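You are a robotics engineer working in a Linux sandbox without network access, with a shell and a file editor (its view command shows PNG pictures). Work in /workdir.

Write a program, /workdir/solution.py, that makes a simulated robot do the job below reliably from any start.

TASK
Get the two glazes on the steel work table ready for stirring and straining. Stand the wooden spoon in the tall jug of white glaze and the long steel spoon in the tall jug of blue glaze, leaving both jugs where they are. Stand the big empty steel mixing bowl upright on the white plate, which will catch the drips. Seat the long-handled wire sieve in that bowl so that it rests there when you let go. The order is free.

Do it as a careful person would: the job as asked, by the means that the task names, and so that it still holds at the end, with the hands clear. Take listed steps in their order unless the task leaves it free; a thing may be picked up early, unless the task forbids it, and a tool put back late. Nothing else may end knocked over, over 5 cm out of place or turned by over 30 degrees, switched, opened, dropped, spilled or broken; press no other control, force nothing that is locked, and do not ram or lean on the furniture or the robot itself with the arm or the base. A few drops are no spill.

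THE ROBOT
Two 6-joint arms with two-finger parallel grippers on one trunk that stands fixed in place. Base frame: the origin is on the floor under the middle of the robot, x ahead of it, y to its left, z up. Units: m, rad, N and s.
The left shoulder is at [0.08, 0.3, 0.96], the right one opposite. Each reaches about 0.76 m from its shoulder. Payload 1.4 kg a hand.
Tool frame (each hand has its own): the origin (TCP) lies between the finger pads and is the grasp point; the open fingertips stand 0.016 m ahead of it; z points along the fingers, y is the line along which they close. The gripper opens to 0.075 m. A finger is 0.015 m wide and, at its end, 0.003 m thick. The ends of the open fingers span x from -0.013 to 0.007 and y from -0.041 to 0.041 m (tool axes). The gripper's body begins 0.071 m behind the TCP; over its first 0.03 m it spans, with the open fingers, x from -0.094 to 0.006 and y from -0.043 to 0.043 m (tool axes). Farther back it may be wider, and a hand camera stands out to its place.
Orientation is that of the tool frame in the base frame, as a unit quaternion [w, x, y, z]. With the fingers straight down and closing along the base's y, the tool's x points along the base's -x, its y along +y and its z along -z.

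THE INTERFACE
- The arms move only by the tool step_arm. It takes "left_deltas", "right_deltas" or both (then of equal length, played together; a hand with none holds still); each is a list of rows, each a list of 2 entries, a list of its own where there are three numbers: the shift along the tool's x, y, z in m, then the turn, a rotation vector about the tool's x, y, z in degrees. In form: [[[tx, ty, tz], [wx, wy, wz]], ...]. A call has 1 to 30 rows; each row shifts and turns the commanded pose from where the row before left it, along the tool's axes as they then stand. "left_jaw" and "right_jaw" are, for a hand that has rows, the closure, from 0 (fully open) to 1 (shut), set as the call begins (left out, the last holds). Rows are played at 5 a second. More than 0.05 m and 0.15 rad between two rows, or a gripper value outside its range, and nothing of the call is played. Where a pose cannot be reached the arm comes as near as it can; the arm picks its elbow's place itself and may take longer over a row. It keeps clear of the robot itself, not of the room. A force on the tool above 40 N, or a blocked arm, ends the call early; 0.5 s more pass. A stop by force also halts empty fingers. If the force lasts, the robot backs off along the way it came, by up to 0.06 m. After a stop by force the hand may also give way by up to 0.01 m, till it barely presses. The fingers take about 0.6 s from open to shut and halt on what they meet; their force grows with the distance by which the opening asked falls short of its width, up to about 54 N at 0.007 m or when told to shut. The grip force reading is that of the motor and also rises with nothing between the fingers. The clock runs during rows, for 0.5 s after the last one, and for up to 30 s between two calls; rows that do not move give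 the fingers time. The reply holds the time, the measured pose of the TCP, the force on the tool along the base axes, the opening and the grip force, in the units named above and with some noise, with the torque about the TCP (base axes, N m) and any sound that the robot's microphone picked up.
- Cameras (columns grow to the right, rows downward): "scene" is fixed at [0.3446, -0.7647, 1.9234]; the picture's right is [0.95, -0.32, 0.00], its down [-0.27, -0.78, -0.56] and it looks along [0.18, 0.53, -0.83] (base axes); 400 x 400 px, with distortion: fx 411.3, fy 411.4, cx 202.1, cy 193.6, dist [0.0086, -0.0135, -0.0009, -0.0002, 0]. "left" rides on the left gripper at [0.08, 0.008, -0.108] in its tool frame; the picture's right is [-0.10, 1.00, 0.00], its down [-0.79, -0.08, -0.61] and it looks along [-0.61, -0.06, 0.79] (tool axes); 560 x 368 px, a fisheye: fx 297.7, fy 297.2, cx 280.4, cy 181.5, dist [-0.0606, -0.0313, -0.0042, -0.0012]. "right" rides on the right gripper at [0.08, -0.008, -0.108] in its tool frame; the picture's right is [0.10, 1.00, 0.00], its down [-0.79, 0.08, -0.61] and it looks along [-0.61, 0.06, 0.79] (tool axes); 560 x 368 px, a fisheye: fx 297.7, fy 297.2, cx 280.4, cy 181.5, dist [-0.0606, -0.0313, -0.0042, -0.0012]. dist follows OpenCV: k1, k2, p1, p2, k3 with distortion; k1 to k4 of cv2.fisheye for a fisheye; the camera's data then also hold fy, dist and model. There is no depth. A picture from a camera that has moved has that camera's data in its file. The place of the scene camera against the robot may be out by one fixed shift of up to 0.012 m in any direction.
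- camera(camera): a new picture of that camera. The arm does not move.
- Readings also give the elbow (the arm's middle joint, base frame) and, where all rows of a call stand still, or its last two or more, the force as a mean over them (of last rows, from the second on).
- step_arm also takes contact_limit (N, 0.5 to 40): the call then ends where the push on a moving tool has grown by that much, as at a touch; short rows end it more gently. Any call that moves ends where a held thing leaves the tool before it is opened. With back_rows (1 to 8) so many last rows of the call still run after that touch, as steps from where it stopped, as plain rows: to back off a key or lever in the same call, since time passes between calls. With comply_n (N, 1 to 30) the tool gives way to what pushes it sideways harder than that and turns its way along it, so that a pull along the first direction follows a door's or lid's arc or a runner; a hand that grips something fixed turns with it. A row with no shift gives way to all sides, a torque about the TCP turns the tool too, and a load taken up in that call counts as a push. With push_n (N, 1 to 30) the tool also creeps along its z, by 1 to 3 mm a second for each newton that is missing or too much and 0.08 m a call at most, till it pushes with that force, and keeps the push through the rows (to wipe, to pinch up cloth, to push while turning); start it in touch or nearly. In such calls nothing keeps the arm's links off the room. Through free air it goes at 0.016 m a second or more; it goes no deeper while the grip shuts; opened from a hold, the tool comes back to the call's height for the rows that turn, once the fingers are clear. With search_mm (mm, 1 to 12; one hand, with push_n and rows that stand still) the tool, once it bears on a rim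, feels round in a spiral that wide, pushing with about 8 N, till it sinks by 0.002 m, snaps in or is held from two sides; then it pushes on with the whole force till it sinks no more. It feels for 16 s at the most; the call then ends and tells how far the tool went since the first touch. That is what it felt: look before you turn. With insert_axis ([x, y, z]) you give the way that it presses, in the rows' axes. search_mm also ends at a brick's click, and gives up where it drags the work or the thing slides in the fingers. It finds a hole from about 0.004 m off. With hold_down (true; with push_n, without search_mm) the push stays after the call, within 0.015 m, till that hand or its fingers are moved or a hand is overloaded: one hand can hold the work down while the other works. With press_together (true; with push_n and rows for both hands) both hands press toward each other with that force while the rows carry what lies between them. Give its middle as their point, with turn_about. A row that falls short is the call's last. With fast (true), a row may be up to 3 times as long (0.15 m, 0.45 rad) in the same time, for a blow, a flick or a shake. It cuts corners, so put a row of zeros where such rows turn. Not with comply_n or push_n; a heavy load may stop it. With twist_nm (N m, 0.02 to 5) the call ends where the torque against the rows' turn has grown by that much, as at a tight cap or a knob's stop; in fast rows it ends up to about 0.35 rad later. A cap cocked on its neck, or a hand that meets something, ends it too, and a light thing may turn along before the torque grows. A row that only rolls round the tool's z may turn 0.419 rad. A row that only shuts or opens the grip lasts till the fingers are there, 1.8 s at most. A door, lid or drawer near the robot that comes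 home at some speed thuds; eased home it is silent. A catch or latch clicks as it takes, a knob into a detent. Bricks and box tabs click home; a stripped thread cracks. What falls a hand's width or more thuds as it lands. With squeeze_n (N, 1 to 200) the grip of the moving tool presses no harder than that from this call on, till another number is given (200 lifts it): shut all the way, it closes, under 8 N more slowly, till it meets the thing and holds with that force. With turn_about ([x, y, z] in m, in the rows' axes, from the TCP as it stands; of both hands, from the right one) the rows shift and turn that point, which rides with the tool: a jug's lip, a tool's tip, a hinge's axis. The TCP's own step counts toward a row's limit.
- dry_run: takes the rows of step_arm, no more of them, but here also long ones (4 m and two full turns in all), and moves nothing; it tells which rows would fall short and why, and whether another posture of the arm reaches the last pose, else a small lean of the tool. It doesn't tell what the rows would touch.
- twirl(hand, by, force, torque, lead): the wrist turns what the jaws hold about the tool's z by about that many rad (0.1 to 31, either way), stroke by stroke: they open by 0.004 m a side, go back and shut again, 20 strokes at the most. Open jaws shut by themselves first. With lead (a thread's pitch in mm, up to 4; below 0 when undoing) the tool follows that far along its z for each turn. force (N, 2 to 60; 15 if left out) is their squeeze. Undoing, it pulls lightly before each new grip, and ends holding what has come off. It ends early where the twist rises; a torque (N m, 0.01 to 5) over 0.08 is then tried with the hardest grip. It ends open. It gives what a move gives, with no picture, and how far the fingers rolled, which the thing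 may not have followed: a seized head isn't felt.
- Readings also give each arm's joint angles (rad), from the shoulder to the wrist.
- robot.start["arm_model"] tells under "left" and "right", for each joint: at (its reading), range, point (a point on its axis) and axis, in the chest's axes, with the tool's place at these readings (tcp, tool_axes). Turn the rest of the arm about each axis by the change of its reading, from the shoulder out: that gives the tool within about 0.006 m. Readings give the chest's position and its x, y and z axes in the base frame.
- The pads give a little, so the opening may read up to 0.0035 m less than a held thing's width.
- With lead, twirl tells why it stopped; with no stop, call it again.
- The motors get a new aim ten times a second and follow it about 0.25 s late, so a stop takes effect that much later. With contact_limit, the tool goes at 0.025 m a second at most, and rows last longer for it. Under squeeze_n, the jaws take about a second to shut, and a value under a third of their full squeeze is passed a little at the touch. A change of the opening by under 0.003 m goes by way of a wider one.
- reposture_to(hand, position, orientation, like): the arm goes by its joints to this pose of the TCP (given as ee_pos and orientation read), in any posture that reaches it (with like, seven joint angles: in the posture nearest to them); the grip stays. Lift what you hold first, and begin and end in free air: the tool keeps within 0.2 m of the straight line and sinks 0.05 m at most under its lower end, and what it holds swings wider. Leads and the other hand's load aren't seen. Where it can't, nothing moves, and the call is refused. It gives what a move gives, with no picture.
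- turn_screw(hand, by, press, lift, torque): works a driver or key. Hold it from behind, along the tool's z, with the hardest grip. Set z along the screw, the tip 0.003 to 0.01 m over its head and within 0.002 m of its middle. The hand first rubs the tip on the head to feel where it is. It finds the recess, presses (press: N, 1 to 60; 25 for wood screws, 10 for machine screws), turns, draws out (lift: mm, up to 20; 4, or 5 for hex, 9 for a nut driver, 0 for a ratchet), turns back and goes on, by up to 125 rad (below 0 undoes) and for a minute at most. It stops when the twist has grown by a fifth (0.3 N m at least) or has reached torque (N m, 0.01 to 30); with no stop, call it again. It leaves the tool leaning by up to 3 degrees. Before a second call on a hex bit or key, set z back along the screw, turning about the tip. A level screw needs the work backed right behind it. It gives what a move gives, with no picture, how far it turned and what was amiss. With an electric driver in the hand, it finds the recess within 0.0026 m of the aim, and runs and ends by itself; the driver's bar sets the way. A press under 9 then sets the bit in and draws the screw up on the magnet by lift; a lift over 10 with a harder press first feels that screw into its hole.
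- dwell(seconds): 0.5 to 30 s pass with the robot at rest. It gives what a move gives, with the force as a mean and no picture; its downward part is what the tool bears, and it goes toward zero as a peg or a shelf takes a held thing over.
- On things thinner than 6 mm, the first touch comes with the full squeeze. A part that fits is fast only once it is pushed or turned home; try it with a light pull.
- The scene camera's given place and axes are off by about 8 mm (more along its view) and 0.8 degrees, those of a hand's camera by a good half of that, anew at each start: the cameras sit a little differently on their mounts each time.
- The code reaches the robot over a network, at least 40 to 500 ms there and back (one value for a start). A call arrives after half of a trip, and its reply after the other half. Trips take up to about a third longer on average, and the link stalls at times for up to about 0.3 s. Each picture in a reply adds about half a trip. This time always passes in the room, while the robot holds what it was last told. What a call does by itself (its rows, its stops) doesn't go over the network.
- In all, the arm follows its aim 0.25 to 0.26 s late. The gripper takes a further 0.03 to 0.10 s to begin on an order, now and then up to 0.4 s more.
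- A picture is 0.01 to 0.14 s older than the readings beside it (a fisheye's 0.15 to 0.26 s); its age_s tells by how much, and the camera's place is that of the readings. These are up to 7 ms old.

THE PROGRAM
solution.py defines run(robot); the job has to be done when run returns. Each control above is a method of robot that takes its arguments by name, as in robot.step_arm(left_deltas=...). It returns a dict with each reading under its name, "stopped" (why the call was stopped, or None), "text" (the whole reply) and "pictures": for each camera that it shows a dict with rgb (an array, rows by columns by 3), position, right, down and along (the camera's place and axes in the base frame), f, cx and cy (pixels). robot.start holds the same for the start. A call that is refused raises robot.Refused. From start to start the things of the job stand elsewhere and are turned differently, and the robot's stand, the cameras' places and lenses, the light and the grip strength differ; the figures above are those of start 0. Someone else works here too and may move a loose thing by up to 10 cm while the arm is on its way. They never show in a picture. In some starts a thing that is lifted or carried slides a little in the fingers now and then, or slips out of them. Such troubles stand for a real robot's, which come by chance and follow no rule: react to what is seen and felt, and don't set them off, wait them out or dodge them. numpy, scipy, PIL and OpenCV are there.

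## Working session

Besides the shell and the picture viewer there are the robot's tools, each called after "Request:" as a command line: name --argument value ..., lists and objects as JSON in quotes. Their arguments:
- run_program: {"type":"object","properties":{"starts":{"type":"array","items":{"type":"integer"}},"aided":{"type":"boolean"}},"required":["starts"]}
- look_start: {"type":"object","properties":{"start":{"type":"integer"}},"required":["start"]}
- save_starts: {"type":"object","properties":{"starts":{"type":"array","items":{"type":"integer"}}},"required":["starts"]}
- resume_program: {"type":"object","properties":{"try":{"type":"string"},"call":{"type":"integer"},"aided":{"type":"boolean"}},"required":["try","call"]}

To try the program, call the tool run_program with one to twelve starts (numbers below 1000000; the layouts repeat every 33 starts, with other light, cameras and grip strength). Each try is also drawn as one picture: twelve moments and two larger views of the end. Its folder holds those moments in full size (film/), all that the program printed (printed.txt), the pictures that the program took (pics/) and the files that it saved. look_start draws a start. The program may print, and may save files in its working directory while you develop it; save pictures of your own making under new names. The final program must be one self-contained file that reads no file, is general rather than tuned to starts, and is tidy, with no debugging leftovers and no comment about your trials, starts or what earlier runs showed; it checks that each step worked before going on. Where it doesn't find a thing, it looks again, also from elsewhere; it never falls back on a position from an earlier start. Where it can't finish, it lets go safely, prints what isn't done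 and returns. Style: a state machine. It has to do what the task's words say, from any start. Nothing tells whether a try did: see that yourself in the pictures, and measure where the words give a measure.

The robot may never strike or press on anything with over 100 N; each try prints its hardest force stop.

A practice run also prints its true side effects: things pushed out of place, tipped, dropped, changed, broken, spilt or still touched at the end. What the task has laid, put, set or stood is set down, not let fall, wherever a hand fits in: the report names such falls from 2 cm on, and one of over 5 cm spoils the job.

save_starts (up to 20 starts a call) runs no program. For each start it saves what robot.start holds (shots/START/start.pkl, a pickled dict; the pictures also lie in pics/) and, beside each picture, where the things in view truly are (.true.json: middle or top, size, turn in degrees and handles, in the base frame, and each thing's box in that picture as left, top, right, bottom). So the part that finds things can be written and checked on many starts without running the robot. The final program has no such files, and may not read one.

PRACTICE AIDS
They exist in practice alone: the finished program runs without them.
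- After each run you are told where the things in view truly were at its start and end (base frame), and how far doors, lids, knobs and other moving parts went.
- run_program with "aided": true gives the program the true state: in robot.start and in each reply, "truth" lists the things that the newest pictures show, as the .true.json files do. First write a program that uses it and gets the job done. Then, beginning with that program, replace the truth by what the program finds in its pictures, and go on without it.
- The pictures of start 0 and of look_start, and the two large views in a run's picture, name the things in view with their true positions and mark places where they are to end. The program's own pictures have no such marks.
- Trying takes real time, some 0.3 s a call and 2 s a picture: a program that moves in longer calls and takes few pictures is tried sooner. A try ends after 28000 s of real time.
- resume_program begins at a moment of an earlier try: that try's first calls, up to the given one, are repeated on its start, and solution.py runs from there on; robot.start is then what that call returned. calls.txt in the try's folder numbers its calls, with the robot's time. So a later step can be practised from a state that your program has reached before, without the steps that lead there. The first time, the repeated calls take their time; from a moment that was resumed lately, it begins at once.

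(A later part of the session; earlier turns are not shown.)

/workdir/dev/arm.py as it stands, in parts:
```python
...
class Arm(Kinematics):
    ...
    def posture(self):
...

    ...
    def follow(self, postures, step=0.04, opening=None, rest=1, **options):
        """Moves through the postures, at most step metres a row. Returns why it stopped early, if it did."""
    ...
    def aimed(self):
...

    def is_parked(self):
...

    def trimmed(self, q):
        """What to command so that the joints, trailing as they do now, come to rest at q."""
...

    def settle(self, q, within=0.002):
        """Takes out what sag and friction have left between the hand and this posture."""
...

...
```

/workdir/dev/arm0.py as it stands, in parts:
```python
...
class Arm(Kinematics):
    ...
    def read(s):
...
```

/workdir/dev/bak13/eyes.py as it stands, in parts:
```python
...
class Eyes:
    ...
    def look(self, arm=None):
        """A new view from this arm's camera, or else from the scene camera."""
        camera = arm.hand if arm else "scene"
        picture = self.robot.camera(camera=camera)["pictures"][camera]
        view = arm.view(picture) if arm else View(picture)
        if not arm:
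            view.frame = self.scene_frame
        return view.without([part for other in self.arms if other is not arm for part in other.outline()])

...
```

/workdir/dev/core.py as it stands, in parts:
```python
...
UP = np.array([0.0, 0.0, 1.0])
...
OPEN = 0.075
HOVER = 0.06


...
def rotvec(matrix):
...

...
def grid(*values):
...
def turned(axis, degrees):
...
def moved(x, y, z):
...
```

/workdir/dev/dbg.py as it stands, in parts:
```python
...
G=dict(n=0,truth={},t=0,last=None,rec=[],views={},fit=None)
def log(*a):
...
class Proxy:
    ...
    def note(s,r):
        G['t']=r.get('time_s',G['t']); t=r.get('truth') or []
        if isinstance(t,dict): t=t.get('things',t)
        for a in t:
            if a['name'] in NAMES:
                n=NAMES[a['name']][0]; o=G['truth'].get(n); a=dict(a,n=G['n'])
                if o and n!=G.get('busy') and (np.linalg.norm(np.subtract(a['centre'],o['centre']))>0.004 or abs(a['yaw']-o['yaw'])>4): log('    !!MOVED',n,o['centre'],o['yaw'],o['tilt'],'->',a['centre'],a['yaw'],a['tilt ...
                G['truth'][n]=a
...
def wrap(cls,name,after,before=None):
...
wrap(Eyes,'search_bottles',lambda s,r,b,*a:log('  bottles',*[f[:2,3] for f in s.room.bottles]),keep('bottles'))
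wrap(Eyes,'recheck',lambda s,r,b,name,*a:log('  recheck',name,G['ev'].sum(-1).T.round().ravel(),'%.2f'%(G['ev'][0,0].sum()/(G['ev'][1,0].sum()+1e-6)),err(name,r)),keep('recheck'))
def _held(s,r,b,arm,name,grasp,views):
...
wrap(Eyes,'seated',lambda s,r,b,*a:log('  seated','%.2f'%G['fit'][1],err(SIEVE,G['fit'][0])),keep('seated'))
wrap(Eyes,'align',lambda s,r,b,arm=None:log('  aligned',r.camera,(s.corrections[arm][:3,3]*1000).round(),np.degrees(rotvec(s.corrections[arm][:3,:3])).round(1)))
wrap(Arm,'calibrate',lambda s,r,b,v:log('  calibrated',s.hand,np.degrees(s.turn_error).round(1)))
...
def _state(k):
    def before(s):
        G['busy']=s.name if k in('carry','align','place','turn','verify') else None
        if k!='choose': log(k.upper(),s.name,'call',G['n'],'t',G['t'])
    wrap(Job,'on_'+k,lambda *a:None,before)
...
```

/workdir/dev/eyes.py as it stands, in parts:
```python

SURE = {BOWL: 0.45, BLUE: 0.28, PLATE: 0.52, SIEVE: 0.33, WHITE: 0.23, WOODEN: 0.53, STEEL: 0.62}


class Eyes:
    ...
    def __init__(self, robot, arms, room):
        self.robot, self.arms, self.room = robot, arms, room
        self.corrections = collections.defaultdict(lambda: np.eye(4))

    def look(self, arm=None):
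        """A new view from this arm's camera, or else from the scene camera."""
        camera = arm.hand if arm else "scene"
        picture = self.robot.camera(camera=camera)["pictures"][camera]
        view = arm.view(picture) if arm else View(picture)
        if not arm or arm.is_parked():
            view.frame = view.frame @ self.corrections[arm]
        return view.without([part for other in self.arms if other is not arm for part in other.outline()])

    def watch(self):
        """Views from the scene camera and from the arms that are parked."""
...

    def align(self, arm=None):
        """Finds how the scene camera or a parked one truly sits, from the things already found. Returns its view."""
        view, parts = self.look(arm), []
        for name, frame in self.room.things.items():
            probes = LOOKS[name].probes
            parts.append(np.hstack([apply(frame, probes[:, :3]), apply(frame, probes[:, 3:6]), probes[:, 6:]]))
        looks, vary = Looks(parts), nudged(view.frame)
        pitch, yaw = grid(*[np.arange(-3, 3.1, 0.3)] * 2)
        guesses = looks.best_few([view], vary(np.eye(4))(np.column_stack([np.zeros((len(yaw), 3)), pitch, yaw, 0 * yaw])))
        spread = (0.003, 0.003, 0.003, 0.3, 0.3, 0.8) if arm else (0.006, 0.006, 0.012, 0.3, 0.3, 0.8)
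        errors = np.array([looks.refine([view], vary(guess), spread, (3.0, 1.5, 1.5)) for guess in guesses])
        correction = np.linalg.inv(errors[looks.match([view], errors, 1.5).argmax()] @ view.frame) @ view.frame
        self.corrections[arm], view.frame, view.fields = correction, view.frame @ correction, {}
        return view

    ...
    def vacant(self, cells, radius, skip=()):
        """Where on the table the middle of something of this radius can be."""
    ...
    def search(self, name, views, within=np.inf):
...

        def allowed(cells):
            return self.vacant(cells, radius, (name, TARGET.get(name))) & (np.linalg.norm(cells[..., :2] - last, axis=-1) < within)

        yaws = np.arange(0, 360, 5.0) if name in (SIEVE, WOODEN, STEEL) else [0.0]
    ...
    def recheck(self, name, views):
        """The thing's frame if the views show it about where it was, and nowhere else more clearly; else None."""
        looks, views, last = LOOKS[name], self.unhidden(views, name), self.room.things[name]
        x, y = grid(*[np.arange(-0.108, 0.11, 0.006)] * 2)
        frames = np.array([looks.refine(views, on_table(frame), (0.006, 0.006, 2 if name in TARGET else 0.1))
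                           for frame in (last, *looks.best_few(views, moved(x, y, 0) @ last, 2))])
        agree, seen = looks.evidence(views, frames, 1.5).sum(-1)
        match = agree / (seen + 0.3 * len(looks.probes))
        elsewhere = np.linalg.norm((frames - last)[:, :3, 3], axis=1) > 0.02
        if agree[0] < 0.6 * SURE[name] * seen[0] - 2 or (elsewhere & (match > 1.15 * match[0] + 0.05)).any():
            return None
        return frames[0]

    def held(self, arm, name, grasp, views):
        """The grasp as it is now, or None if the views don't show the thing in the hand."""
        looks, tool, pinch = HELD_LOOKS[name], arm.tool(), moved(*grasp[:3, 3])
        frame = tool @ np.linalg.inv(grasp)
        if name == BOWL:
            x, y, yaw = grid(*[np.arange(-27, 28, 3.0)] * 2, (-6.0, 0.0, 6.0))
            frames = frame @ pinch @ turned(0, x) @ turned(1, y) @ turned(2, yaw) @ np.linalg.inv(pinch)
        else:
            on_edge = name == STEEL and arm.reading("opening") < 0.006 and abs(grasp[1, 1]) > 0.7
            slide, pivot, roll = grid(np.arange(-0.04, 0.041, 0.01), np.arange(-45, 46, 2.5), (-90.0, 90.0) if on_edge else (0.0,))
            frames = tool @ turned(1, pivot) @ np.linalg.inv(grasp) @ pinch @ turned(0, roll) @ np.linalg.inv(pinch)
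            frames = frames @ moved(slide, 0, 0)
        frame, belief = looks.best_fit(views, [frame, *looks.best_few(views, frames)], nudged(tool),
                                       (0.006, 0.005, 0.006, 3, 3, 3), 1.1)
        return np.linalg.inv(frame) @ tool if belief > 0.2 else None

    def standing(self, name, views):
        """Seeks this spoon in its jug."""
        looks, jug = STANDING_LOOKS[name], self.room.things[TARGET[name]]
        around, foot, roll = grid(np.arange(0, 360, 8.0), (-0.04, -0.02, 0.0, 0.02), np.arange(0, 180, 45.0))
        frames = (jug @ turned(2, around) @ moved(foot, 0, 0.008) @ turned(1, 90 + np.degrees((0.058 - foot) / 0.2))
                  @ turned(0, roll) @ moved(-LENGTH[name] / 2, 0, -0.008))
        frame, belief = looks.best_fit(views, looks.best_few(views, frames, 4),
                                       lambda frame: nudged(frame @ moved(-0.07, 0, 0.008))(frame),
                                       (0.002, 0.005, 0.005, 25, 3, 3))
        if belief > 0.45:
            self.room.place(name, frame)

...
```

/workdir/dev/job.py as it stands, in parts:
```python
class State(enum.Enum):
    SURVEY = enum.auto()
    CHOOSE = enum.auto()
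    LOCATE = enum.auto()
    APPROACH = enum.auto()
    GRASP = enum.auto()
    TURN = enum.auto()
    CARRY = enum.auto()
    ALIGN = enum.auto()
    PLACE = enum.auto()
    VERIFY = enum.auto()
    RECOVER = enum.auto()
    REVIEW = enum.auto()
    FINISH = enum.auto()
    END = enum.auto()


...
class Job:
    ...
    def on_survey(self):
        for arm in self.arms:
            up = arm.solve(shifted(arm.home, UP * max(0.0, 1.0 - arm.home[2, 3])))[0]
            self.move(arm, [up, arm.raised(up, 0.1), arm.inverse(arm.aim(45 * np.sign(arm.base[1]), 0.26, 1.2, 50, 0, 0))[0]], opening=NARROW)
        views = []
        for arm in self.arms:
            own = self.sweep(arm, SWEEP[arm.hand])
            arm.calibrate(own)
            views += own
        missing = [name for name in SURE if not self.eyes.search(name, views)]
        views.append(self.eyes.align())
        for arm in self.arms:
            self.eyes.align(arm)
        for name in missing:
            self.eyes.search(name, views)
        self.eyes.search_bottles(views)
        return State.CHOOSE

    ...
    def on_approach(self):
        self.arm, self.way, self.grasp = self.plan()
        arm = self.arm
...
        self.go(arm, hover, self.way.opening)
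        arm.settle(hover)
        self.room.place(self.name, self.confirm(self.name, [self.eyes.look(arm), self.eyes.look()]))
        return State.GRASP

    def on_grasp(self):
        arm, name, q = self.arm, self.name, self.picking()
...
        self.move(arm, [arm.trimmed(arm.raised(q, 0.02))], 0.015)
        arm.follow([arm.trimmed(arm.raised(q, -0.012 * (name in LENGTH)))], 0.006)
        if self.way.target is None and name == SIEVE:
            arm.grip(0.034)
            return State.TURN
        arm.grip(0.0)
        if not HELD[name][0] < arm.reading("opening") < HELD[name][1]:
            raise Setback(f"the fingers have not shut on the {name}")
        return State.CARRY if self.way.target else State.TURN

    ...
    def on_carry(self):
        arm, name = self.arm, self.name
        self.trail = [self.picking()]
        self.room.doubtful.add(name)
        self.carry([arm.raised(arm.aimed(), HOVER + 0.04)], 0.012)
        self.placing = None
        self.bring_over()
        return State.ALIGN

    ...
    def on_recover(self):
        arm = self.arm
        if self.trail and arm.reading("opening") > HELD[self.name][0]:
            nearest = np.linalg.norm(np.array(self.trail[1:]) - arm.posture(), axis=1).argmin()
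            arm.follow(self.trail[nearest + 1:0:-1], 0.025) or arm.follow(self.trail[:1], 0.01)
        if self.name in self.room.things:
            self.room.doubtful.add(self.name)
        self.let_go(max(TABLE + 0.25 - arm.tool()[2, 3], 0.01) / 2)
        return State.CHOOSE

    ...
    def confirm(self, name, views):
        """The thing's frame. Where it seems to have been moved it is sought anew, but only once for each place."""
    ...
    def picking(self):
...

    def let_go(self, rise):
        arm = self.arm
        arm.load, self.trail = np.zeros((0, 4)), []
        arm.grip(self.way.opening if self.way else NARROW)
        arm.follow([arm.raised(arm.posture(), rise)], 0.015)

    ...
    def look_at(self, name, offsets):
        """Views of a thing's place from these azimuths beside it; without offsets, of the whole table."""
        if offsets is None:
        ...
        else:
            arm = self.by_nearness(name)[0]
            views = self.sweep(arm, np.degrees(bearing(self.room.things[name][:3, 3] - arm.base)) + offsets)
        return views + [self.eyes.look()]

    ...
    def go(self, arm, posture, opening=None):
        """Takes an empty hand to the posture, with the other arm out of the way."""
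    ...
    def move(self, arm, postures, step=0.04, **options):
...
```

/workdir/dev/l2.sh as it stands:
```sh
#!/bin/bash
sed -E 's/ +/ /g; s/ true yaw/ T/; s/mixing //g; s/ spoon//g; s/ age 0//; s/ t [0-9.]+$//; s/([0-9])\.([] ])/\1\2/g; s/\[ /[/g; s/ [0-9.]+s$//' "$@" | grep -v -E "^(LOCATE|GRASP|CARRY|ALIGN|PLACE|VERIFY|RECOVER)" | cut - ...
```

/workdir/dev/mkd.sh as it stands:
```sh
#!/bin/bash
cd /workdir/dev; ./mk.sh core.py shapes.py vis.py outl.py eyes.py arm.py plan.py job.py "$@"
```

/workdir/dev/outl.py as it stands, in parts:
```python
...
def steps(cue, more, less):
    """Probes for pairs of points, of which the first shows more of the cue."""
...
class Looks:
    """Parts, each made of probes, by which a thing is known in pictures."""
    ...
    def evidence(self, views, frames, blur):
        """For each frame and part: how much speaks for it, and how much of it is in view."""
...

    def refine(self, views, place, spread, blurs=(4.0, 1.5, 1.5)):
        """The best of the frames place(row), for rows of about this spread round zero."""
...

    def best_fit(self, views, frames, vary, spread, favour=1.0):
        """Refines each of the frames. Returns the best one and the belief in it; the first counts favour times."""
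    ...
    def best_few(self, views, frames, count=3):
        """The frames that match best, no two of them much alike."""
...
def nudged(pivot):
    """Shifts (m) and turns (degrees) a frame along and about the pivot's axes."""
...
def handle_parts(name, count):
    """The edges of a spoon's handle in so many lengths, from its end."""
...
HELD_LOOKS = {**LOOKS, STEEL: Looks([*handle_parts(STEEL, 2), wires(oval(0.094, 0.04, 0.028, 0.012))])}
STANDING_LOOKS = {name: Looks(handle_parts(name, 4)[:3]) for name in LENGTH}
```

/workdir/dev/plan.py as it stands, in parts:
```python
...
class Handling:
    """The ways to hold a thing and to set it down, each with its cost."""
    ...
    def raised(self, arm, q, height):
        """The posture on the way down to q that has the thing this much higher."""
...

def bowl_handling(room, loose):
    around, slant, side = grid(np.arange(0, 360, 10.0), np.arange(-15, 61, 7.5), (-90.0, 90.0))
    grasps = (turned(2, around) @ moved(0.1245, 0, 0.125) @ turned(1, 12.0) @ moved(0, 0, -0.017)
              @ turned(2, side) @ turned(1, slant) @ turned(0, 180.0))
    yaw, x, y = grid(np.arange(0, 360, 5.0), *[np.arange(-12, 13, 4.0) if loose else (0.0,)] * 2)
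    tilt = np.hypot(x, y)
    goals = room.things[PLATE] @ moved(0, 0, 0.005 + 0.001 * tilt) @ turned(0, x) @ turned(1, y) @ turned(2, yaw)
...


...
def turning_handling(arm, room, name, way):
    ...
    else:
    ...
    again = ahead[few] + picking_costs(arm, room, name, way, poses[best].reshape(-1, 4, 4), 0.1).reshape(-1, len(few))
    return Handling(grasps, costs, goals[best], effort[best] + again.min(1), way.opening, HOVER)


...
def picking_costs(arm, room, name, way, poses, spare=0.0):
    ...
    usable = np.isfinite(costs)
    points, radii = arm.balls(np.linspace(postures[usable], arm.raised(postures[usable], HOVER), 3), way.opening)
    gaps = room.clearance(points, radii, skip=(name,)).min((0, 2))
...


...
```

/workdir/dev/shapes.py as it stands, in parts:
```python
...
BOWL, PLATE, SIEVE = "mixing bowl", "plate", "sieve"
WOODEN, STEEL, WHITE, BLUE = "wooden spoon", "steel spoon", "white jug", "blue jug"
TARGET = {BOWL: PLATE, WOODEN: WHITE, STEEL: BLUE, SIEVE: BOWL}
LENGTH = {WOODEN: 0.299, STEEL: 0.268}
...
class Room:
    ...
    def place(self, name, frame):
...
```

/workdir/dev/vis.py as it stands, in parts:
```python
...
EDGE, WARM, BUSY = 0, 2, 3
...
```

```bash
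cd /workdir/dev; export OMP_NUM_THREADS=1
python - <<'E'
import re
def sub(f,a,b):
    s=open(f).read(); assert s.count(a)==1,(f,a,s.count(a)); open(f,'w').write(s.replace(a,b))
sub('core.py','HOVER = 0.06\n','HOVER = 0.12\n')
sub('plan.py','HOVER), 3)','HOVER), 4)')
sub('plan.py','way.opening, HOVER)','way.opening, 0.06)')
# eyes
sub('eyes.py','SIEVE: 0.33, WHITE: 0.23, WOODEN: 0.53, STEEL: 0.62}\n','''SIEVE: 0.42, WHITE: 0.23, WOODEN: 0.53, STEEL: 0.62}
PLAUSIBLE = {BOWL: 0.4, BLUE: 0.15, PLATE: 0.4, SIEVE: 0.33, WHITE: 0.1, WOODEN: 0.48, STEEL: 0.45}
SURE_STANDING = {WOODEN: 0.5, STEEL: 0.38}
''')
sub('eyes.py','self.corrections = collections.defaultdict(lambda: np.eye(4))','self.correction = np.eye(4)')
sub('eyes.py','''        if not arm or arm.is_parked():
            view.frame = view.frame @ self.corrections[arm]
''','''        if not arm:
            view.frame = view.frame @ self.correction
''')
sub('eyes.py','''    def align(self, arm=None):
        """Finds how the scene camera or a parked one truly sits, from the things already found. Returns its view."""
        view, parts = self.look(arm), []''','''    def align(self):
        """Finds how the scene camera truly sits, from the things already found. Returns its view."""
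        view, parts = self.look(), []''')
sub('eyes.py','''        spread = (0.003, 0.003, 0.003, 0.3, 0.3, 0.8) if arm else (0.006, 0.006, 0.012, 0.3, 0.3, 0.8)
''','''        spread = (0.006, 0.006, 0.012, 0.3, 0.3, 0.8)
''')
sub('eyes.py','''        correction = np.linalg.inv(errors[looks.match([view], errors, 1.5).argmax()] @ view.frame) @ view.frame
        self.corrections[arm], view.frame, view.fields = correction, view.frame @ correction, {}
''','''        self.correction = np.linalg.inv(errors[looks.match([view], errors, 1.5).argmax()] @ view.frame) @ view.frame
        view.frame, view.fields = view.frame @ self.correction, {}
''')
sub('eyes.py','''
        def allowed(cells):
            return self.vacant(cells, radius, (name, TARGET.get(name))) & (''','''        partners = [name, TARGET.get(name), *(other for other in TARGET if TARGET[other] == name)]

        def allowed(cells):
            return self.vacant(cells, radius, partners) & (''')
sub('eyes.py','''        agree, seen = looks.evidence(views, frames, 1.5).sum(-1)
        match = agree / (seen + 0.3 * len(looks.probes))
        elsewhere = np.linalg.norm((frames - last)[:, :3, 3], axis=1) > 0.02
        if agree[0] < 0.6 * SURE[name] * seen[0] - 2 or (elsewhere & (match > 1.15 * match[0] + 0.05)).any():
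''','''        match, elsewhere = looks.match(views, frames, 1.5), np.linalg.norm((frames - last)[:, :3, 3], axis=1) > 0.02
        if looks.plausibility(views, frames[0]) < PLAUSIBLE[name] or (elsewhere & (match > 1.15 * match[0] + 0.05)).any():
''')
sub('outl.py','''    def refine(self, views''','''    def plausibility(self, views, frame):
        """Like the belief, but parts that are out of view don't count against the frame."""
        agree, seen = self.evidence(views, frame[None], 1.5)[:, 0]
        weight = seen / (seen + 0.3 * self.parts.sum(0))
        return np.exp(weight @ np.log(np.maximum(agree / (seen + 1e-3), 0) + 0.03) / max(weight.sum(), 2.0))

    def refine(self, views''')
sub('eyes.py','''            slide, pivot, roll = grid(np.arange(-0.04, 0.041, 0.01), np.arange(-45, 46, 2.5), (-90.0, 90.0) if on_edge else (0.0,))
            frames = tool @ turned(1, pivot) @ np.linalg.inv(grasp) @ pinch @ turned(0, roll) @ np.linalg.inv(pinch)
            frames = frames @ moved(slide, 0, 0)
        frame, belief = looks.best_fit(views, [frame, *looks.best_few(views, frames)], nudged(tool),
                                       (0.006, 0.005, 0.006, 3, 3, 3), 1.1)
''','''            slide, pivot, roll = grid(np.arange(-0.09, 0.05, 0.01), np.arange(-45, 46, 2.5), (-90.0, 90.0) if on_edge else (0.0,))
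            frames = tool @ turned(1, pivot) @ np.linalg.inv(grasp) @ pinch @ turned(0, roll) @ np.linalg.inv(pinch)
            frames = frames @ moved(slide, 0, 0)
            frame = looks.best_few(views, frames[(slide ** 2 < 1e-6) & (pivot == 0)], 1)[0]
        frame, belief = looks.best_fit(views, [frame, *looks.best_few(views, frames)], nudged(tool),
                                       (0.006, 0.005, 0.006, 3, 3, 3), 1.2)
''')
sub('eyes.py','return np.linalg.inv(frame) @ tool if belief > 0.2 else None','return np.linalg.inv(frame) @ tool if belief > 0.17 else None')
sub('eyes.py','if belief > 0.45:','if belief > SURE_STANDING[name]:')
sub('outl.py','''STANDING_LOOKS = {name: Looks(handle_parts(name, 4)[:3]) for name in LENGTH}''','''NECK = np.array([(0.068, -0.008, 0.008), (0.068, 0.008, 0.008), (0.062, 0, 0.01), (0.072, 0, 0.006)] * 2)
STANDING_LOOKS = {
    WOODEN: Looks(handle_parts(WOODEN, 4)[:3]),
    STEEL: Looks([*handle_parts(STEEL, 4)[:3], steps(BUSY, NECK, NECK + np.repeat([0.03 * UP, -0.03 * UP], 4, 0))]),
}''')
# plan: last-resort goals short of the plate's middle
sub('plan.py','''    yaw, x, y = grid(np.arange(0, 360, 5.0), *[np.arange(-12, 13, 4.0) if loose else (0.0,)] * 2)
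    tilt = np.hypot(x, y)
    goals = room.things[PLATE] @ moved(0, 0, 0.005 + 0.001 * tilt) @ turned(0, x) @ turned(1, y) @ turned(2, yaw)
    return Handling(grasps, (slant / 60) ** 2, goals, (tilt / 6) ** 2, 0.05, 0.11, PLATE)''','''    short, yaw, x, y = grid((0.0, 0.03, 0.06), np.arange(0, 360, 5.0), *[np.arange(-12, 13, 4.0) if loose else (0.0,)] * 2)
    tilt = np.hypot(x, y)
    goals = (moved(0, -short, 0.005 + 0.001 * tilt + 0.3 * short) @ room.things[PLATE]
             @ turned(0, x) @ turned(1, y) @ turned(2, yaw))
    return Handling(grasps, (slant / 60) ** 2, goals, (tilt / 6) ** 2 + 300 * short, 0.05, 0.11, PLATE)''')
sub('plan.py','''def bowl_handling(room, loose):
''','''def bowl_handling(room, loose):
    """Pinches on the rim. A goal short of the plate's middle is a last resort; the other arm then centres the bowl."""
''')
# job
sub('job.py','''        for arm in self.arms:
            self.eyes.align(arm)
''','')
sub('job.py','''        arm = self.arm
        hover = arm.raised(self.picking(), HOVER)
        self.go(arm, hover, self.way.opening)
        arm.settle(hover)
        self.room.place(self.name, self.confirm(self.name, [self.eyes.look(arm), self.eyes.look()]))
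        return State.GRASP
''','''        self.go(self.arm, self.arm.raised(self.picking(), HOVER), self.way.opening)
        return State.AIM

    def on_aim(self):
        arm, name = self.arm, self.name
        for height in (HOVER, HOVER / 2):
            self.move(arm, [arm.trimmed(arm.raised(self.picking(), height))], 0.015)
            arm.settle(arm.raised(self.picking(), height), 0.004)
            self.room.place(name, self.confirm(name, [self.eyes.look(arm), self.eyes.look()]))
        return State.GRASP
''')
sub('job.py','    APPROACH = enum.auto()\n','    APPROACH = enum.auto()\n    AIM = enum.auto()\n')
sub('job.py','arm.settle(arm.raised(q, HOVER))','arm.settle(arm.raised(q, HOVER / 2))')
sub('job.py','arm.raised(arm.aimed(), HOVER + 0.04)','arm.raised(arm.aimed(), HOVER)')
sub('job.py','''            nearest = np.linalg.norm(np.array(self.trail[1:]) - arm.posture(), axis=1).argmin()
            arm.follow(self.trail[nearest + 1:0:-1], 0.025) or arm.follow(self.trail[:1], 0.01)
''','''            self.put_back()
''')
sub('job.py','''    def let_go(self, rise):''','''    def put_back(self):
        """Takes the held thing back the way it came, going on after a stop, and lowers it to where it lay."""
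        arm, (start, *way) = self.arm, self.trail
        for _ in range(5):
            nearest = np.linalg.norm(way - arm.posture(), axis=1).argmin()
            if not arm.follow(way[nearest::-1], 0.025):
                break
        arm.follow([start], 0.01)

    def let_go(self, rise):''')
sub('job.py','return views + [self.eyes.look()]','return views + self.eyes.watch()')
sub('dbg.py',"""wrap(Eyes,'align',lambda s,r,b,arm=None:log('  aligned',r.camera,(s.corrections[arm][:3,3]*1000).round(),np.degrees(rotvec(s.corrections[arm][:3,:3])).round(1)))""",
"""wrap(Eyes,'align',lambda s,r,b:log('  aligned',r.camera,(s.correction[:3,3]*1000).round(),np.degrees(rotvec(s.correction[:3,:3])).round(1)))
def _pl(s,r,b,*a): G['pl']=r
wrap(Looks,'plausibility',_pl)""")
sub('dbg.py',"""G['ev'].sum(-1).T.round().ravel(),'%.2f'%(G['ev'][0,0].sum()/(G['ev'][1,0].sum()+1e-6)),""","""'%.2f'%G['pl'],'seen %.0f'%G['ev'][1].sum(),""")
sub('dbg.py',"(np.linalg.norm(np.subtract(a['centre'],o['centre']))>0.004 or abs(a['yaw']-o['yaw'])>4)","(np.linalg.norm(np.subtract(a['centre'],o['centre']))>(0.015 if n==G.get('near') else 0.004) or abs((a['yaw']-o['yaw']+180)%360-180)>8)")
sub('dbg.py',"        if k!='choose'","        G['near']=s.name if k=='grasp' else None\n        if k!='choose'")
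E
sed -i 's/(LOCATE|GRASP/(LOCATE|AIM|GRASP/' l2.sh
grep -n "pinch" eyes.py; sed -i 's/        other=\[v for v in vs.*/        sets=[vs]/; /^        sets=\[base\]/d; /if other:/d; /u=copy.copy/d; /sets+=/d' h4.py; python h4.py 014_start37,014_start38,014_start60,014_start65
```

```text
96:        looks, tool, pinch = HELD_LOOKS[name], arm.tool(), moved(*grasp[:3, 3])
100:            frames = frame @ pinch @ turned(0, x) @ turned(1, y) @ turned(2, yaw) @ np.linalg.inv(pinch)
104:            frames = tool @ turned(1, pivot) @ np.linalg.inv(grasp) @ pinch @ turned(0, roll) @ np.linalg.inv(pinch)
start37 mixing nom [-1 11 55] | 0.39 [-16  13   2] t+11
start37 mixing nom [-9  3  8] | 0.34 [-27  20  14] t-3
start38 mixing nom [ 9 -2 28] | 0.60 [ -7 -13   7] t+3
start38 mixing nom [ -6 -15   5] | 0.58 [ -7 -17   4] t+2
start60 mixing nom [  6  -6 -11] | 0.31 [-3  2  7] t-1
start60 mixing nom [-2 -1  6] | 0.41 [-3  3 10] t-1
start65 mixing nom [-4  2 -4] | 0.54 [-8  3  3] t-2
start37 wooden nom [ 24   5 -24] | 0.30 [-12  -9   5]
start37 wooden nom [-10  -8  -2] | 0.31 [-12  -8  -1]
start38 wooden nom [ 2  7 -6] | 0.30 [ 2  6 -7]
start60 wooden nom [ 4 12 -9] | 0.34 [ 1  2 -2]
start65 wooden nom [-14  -1  -4] | 0.29 [-8  2  1]
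start65 wooden nom [-6 -3  3] | 0.29 [-6 -2  4]
start37 steel  nom [-27 -10 -26] | 0.33 [-21 -17 -22]
start38 steel  nom [ 1 17  8] | 0.27 [-6 13  1]
start38 steel  nom [-16   0  -1] | 0.23 [-4 11  7]
start60 steel  nom [-13  -3  -5] | 0.63 [-20  -1  -4]
start65 steel  nom [-18 -10   6] | 0.64 [-15  -9   7]
start37 sieve nom [ -2 -11  34] | 0.45 [-5 -9  2]
start37 sieve nom [ -6 -10   1] | 0.53 [ -6 -12   2]
start38 sieve nom [-2 -7 -1] | 0.53 [-1 -6 -0]
start60 sieve nom [-1 -3 -0] | 0.52 [-4 -5  2]
start65 sieve nom [ -1 -16  46] | 0.28 [18 -1 10]
```

```bash
cd /workdir/dev; ./mkd.sh dbg.py; python -c "import ast;ast.parse(open('/workdir/solution.py').read())"
```

```text
(no output)
```

Request:
run_program --starts '[93,95,98,41]' --aided true

```text
start 93: the program ran to its end; ended at 467 s after 262 calls; force stops 0; side effects: none; picture: runs/016_start93/film.png
truly, at the start (base frame, m): wooden spoon middle [0.41, -0.48, 0.908], turned 90.0 degrees; white glaze jug middle [0.432, -0.251, 1.002], turned -75.0 degrees; griddle stand middle [-1.115, -0.322, 0.325], turned 90.0 degrees; serving spoon middle [0.667, -0.401, 0.911], turned -3.0 degrees; blue glaze jug middle [0.442, -0.118, 1.0], turned 16.0 degrees; steel mixing bowl middle [0.66, -0.531, 0.962], turned -3.0 degrees; plate top [0.465, 0.11, 0.905], turned 90.0 degrees; sieve middle [0.48, 0.44, 0.946], turned -180.0 degrees; teal gel colour middle [0.428, -0.697, 0.956], turned 85.0 degrees; white plate middle [0.465, 0.11, 0.913], turned 90.0 degrees; lid middle [0.428, -0.697, 1.008], turned 85.0 degrees; egg yellow gel colour middle [0.44, -0.749, 0.956], turned 100.0 degrees; white gel colour middle [0.428, -0.801, 0.956], turned 115.0 degrees; lid middle [0.44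, -0.749, 1.008], turned 100.0 degrees; lid middle [0.428, -0.801, 1.008], turned 115.0 degrees; red rubber spatula middle [0.484, -0.917, 1.02], turned 101.0 degrees
truly, at the end (base frame, m): wooden spoon middle [0.415, -0.269, 1.036], turned -11.0 degrees; white glaze jug middle [0.432, -0.251, 1.002], turned -75.0 degrees; griddle stand middle [-1.115, -0.322, 0.325], turned 90.0 degrees; serving spoon middle [0.425, -0.127, 1.033], turned 15.0 degrees; blue glaze jug middle [0.442, -0.118, 1.0], turned 16.0 degrees; steel mixing bowl middle [0.464, 0.107, 0.967], turned 65.0 degrees; plate top [0.465, 0.11, 0.905], turned 90.0 degrees; sieve middle [0.427, 0.172, 0.99], turned 122.0 degrees; lid middle [0.428, -0.697, 1.008], turned 85.0 degrees; lid middle [0.44, -0.749, 1.008], turned 100.0 degrees; teal gel colour middle [0.428, -0.697, 0.956], turned 85.0 degrees
truly, parts that move: glucose pump slides from 0 (shut) to 22 (open) mm: -0 at the start, -0 to -0 on the way, -0 at the end

start 95: the program ran to its end; ended at 596 s after 334 calls; force stops 0; side effects: none; picture: runs/016_start95/film.png
truly, at the start (base frame, m): wooden spoon middle [0.41, -0.48, 0.908], turned 90.0 degrees; white glaze jug middle [0.432, -0.251, 1.002], turned -75.0 degrees; serving spoon middle [0.47, -0.5, 0.911], turned 90.0 degrees; blue glaze jug middle [0.442, -0.118, 1.0], turned 16.0 degrees; steel mixing bowl middle [0.6, -0.5, 0.962], turned 90.0 degrees; plate top [0.465, 0.11, 0.905], turned 90.0 degrees; sieve middle [0.461, 0.434, 0.946], turned 90.0 degrees; teal gel colour middle [0.428, -0.697, 0.956], turned 85.0 degrees; lid middle [0.428, -0.697, 1.008], turned 85.0 degrees; egg yellow gel colour middle [0.44, -0.749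, 0.956], turned 100.0 degrees; lid middle [0.44, -0.749, 1.008], turned 100.0 degrees; white gel colour middle [0.428, -0.801, 0.956], turned 115.0 degrees; lid middle [0.428, -0.801, 1.008], turned 115.0 degrees; gold cake board middle [0.515, 0.74, 0.901], turned 90.0 degrees; utensil crock middle [0.49, -0.94, 0.98], turned 90.0 degrees; white plate middle [0.465, 0.11, 0.913], turned 90.0 degrees
truly, at the end (base frame, m): wooden spoon middle [0.473, -0.291, 1.048], turned 157.0 degrees; white glaze jug middle [0.432, -0.251, 1.002], turned -75.0 degrees; serving spoon middle [0.415, -0.117, 1.036], turned 9.0 degrees; blue glaze jug middle [0.442, -0.118, 1.0], turned 16.0 degrees; steel mixing bowl middle [0.465, 0.123, 0.967], turned 150.0 degrees; sieve middle [0.421, 0.187, 0.99], turned 131.0 degrees; lid middle [0.428, -0.697, 1.008], turned 85.0 degrees; lid middle [0.44, -0.749, 1.008], turned 100.0 degrees; teal gel colour middle [0.428, -0.697, 0.956], turned 85.0 degrees
truly, parts that move: glucose pump slides from 0 (shut) to 22 (open) mm: -0 at the start, -0 to -0 on the way, -0 at the end
AIM: the mixing bowl is not where it was

start 98: the program ran to its end; ended at 755 s after 334 calls; force stops 0; side effects: none; picture: runs/016_start98/film.png
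truly, at the start (base frame, m): wooden spoon middle [0.41, -0.28, 0.908], turned 90.0 degrees; white glaze jug middle [0.432, -0.051, 1.002], turned -75.0 degrees; griddle stand middle [-1.115, -0.122, 0.325], turned 90.0 degrees; serving spoon middle [0.649, -0.202, 0.911], turned 2.0 degrees; blue glaze jug middle [0.442, 0.082, 1.0], turned 16.0 degrees; steel mixing bowl middle [0.654, -0.332, 0.962], turned 2.0 degrees; plate top [0.465, 0.31, 0.905], turned 90.0 degrees; sieve middle [0.48, 0.64, 0.946], turned -180.0 degrees; teal gel colour middle [0.428, -0.497, 0.956], turned 85.0 degrees; egg yellow gel colour middle [0.44, -0.549, 0.956], turned 100.0 degrees; lid middle [0.428, -0.497, 1.008], turned 85.0 degrees; white gel colour middle [0.428, -0.601, 0.956], turned 115.0 degrees; lid middle [0.44, -0.549, 1.008], turned 100.0 degrees; lid middle [0.428, -0.601, 1.008], turned 115.0 degrees; white plate middle [0.465, 0.31, 0.913], turned 90.0 degrees; utensil crock middle [0.49, -0.74, 0.98], turned 90.0 degrees
truly, at the end (base frame, m): wooden spoon middle [0.397, -0.086, 1.05], turned 22.0 degrees; white glaze jug middle [0.433, -0.049, 1.002], turned -71.0 degrees; griddle stand middle [-1.115, -0.122, 0.325], turned 90.0 degrees; serving spoon middle [0.489, 0.106, 1.032], turned -147.0 degrees; blue glaze jug middle [0.442, 0.083, 1.0], turned 16.0 degrees; steel mixing bowl middle [0.46, 0.322, 0.967], turned 61.0 degrees; plate top [0.465, 0.31, 0.905], turned 90.0 degrees; sieve middle [0.395, 0.362, 0.99], turned 150.0 degrees; lid middle [0.428, -0.497, 1.008], turned 85.0 degrees; lid middle [0.44, -0.549, 1.008], turned 100.0 degrees; lid middle [0.428, -0.601, 1.008], turned 115.0 degrees; teal gel colour middle [0.428, -0.497,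 0.956], turned 85.0 degrees; red rubber spatula middle [0.484, -0.717, 1.02], turned 101.0 degrees; egg yellow gel colour middle [0.44, -0.549, 0.956], turned 100.0 degrees; white gel colour middle [0.428, -0.601, 0.956], turned 115.0 degrees; white rubber spatula middle [0.497, -0.763, 1.02], turned 99.0 degrees
truly, parts that move: blender key slides from 0 (shut) to 2 (open) mm: -0 at the start, -0 to -0 on the way, -0 at the end
ALIGN: right hand out of reach, approached as far as the arm can
CARRY: stopped in row 13 (right hand): the held thing left the tool; the commanded pose is now the measured one

start 41: the program ran to its end; ended at 545 s after 278 calls; force stops 0; side effects: none; picture: runs/016_start41/film.png
truly, at the start (base frame, m): wooden spoon middle [0.46, -0.43, 0.908], turned 90.0 degrees; white glaze jug middle [0.482, -0.201, 1.002], turned -75.0 degrees; griddle stand middle [-1.065, -0.272, 0.325], turned 90.0 degrees; serving spoon middle [0.52, -0.45, 0.911], turned 90.0 degrees; blue glaze jug middle [0.492, -0.068, 1.0], turned 16.0 degrees; steel mixing bowl middle [0.65, -0.45, 0.962], turned 90.0 degrees; plate top [0.515, 0.16, 0.905], turned 90.0 degrees; sieve middle [0.519, 0.483, 0.946], turned 89.0 degrees; white plate middle [0.515, 0.16, 0.913], turned 90.0 degrees; teal gel colour middle [0.478, -0.647, 0.956], turned 85.0 degrees; large sponge crumb middle [0.492, 0.012, 0.904], turned 110.0 degrees; lid middle [0.478, -0.647, 1.008], turned 85.0 degrees; egg yellow gel colour middle [0.49, -0.699, 0.956], turned 100.0 degrees; lid middle [0.49, -0.699, 1.008], turned 100.0 degrees; white gel colour middle [0.478, -0.751, 0.956], turned 115.0 degrees
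truly, at the end (base frame, m): wooden spoon middle [0.452, -0.209, 1.044], turned 4.0 degrees; white glaze jug middle [0.482, -0.201, 1.002], turned -75.0 degrees; griddle stand middle [-1.065, -0.272, 0.325], turned 90.0 degrees; serving spoon middle [0.475, -0.074, 1.032], turned 26.0 degrees; blue glaze jug middle [0.492, -0.068, 1.0], turned 16.0 degrees; steel mixing bowl middle [0.511, 0.164, 0.967], turned 143.0 degrees; plate top [0.515, 0.16, 0.905], turned 90.0 degrees; sieve middle [0.451, 0.214, 0.99], turned 143.0 degrees; lid middle [0.478, -0.647, 1.008], turned 85.0 degrees; lid middle [0.49, -0.699, 1.008], turned 100.0 degrees; teal gel colour middle [0.478, -0.647, 0.956], turned 85.0 degrees; lid middle [0.478, -0.751, 1.008], turned 115.0 degrees
```

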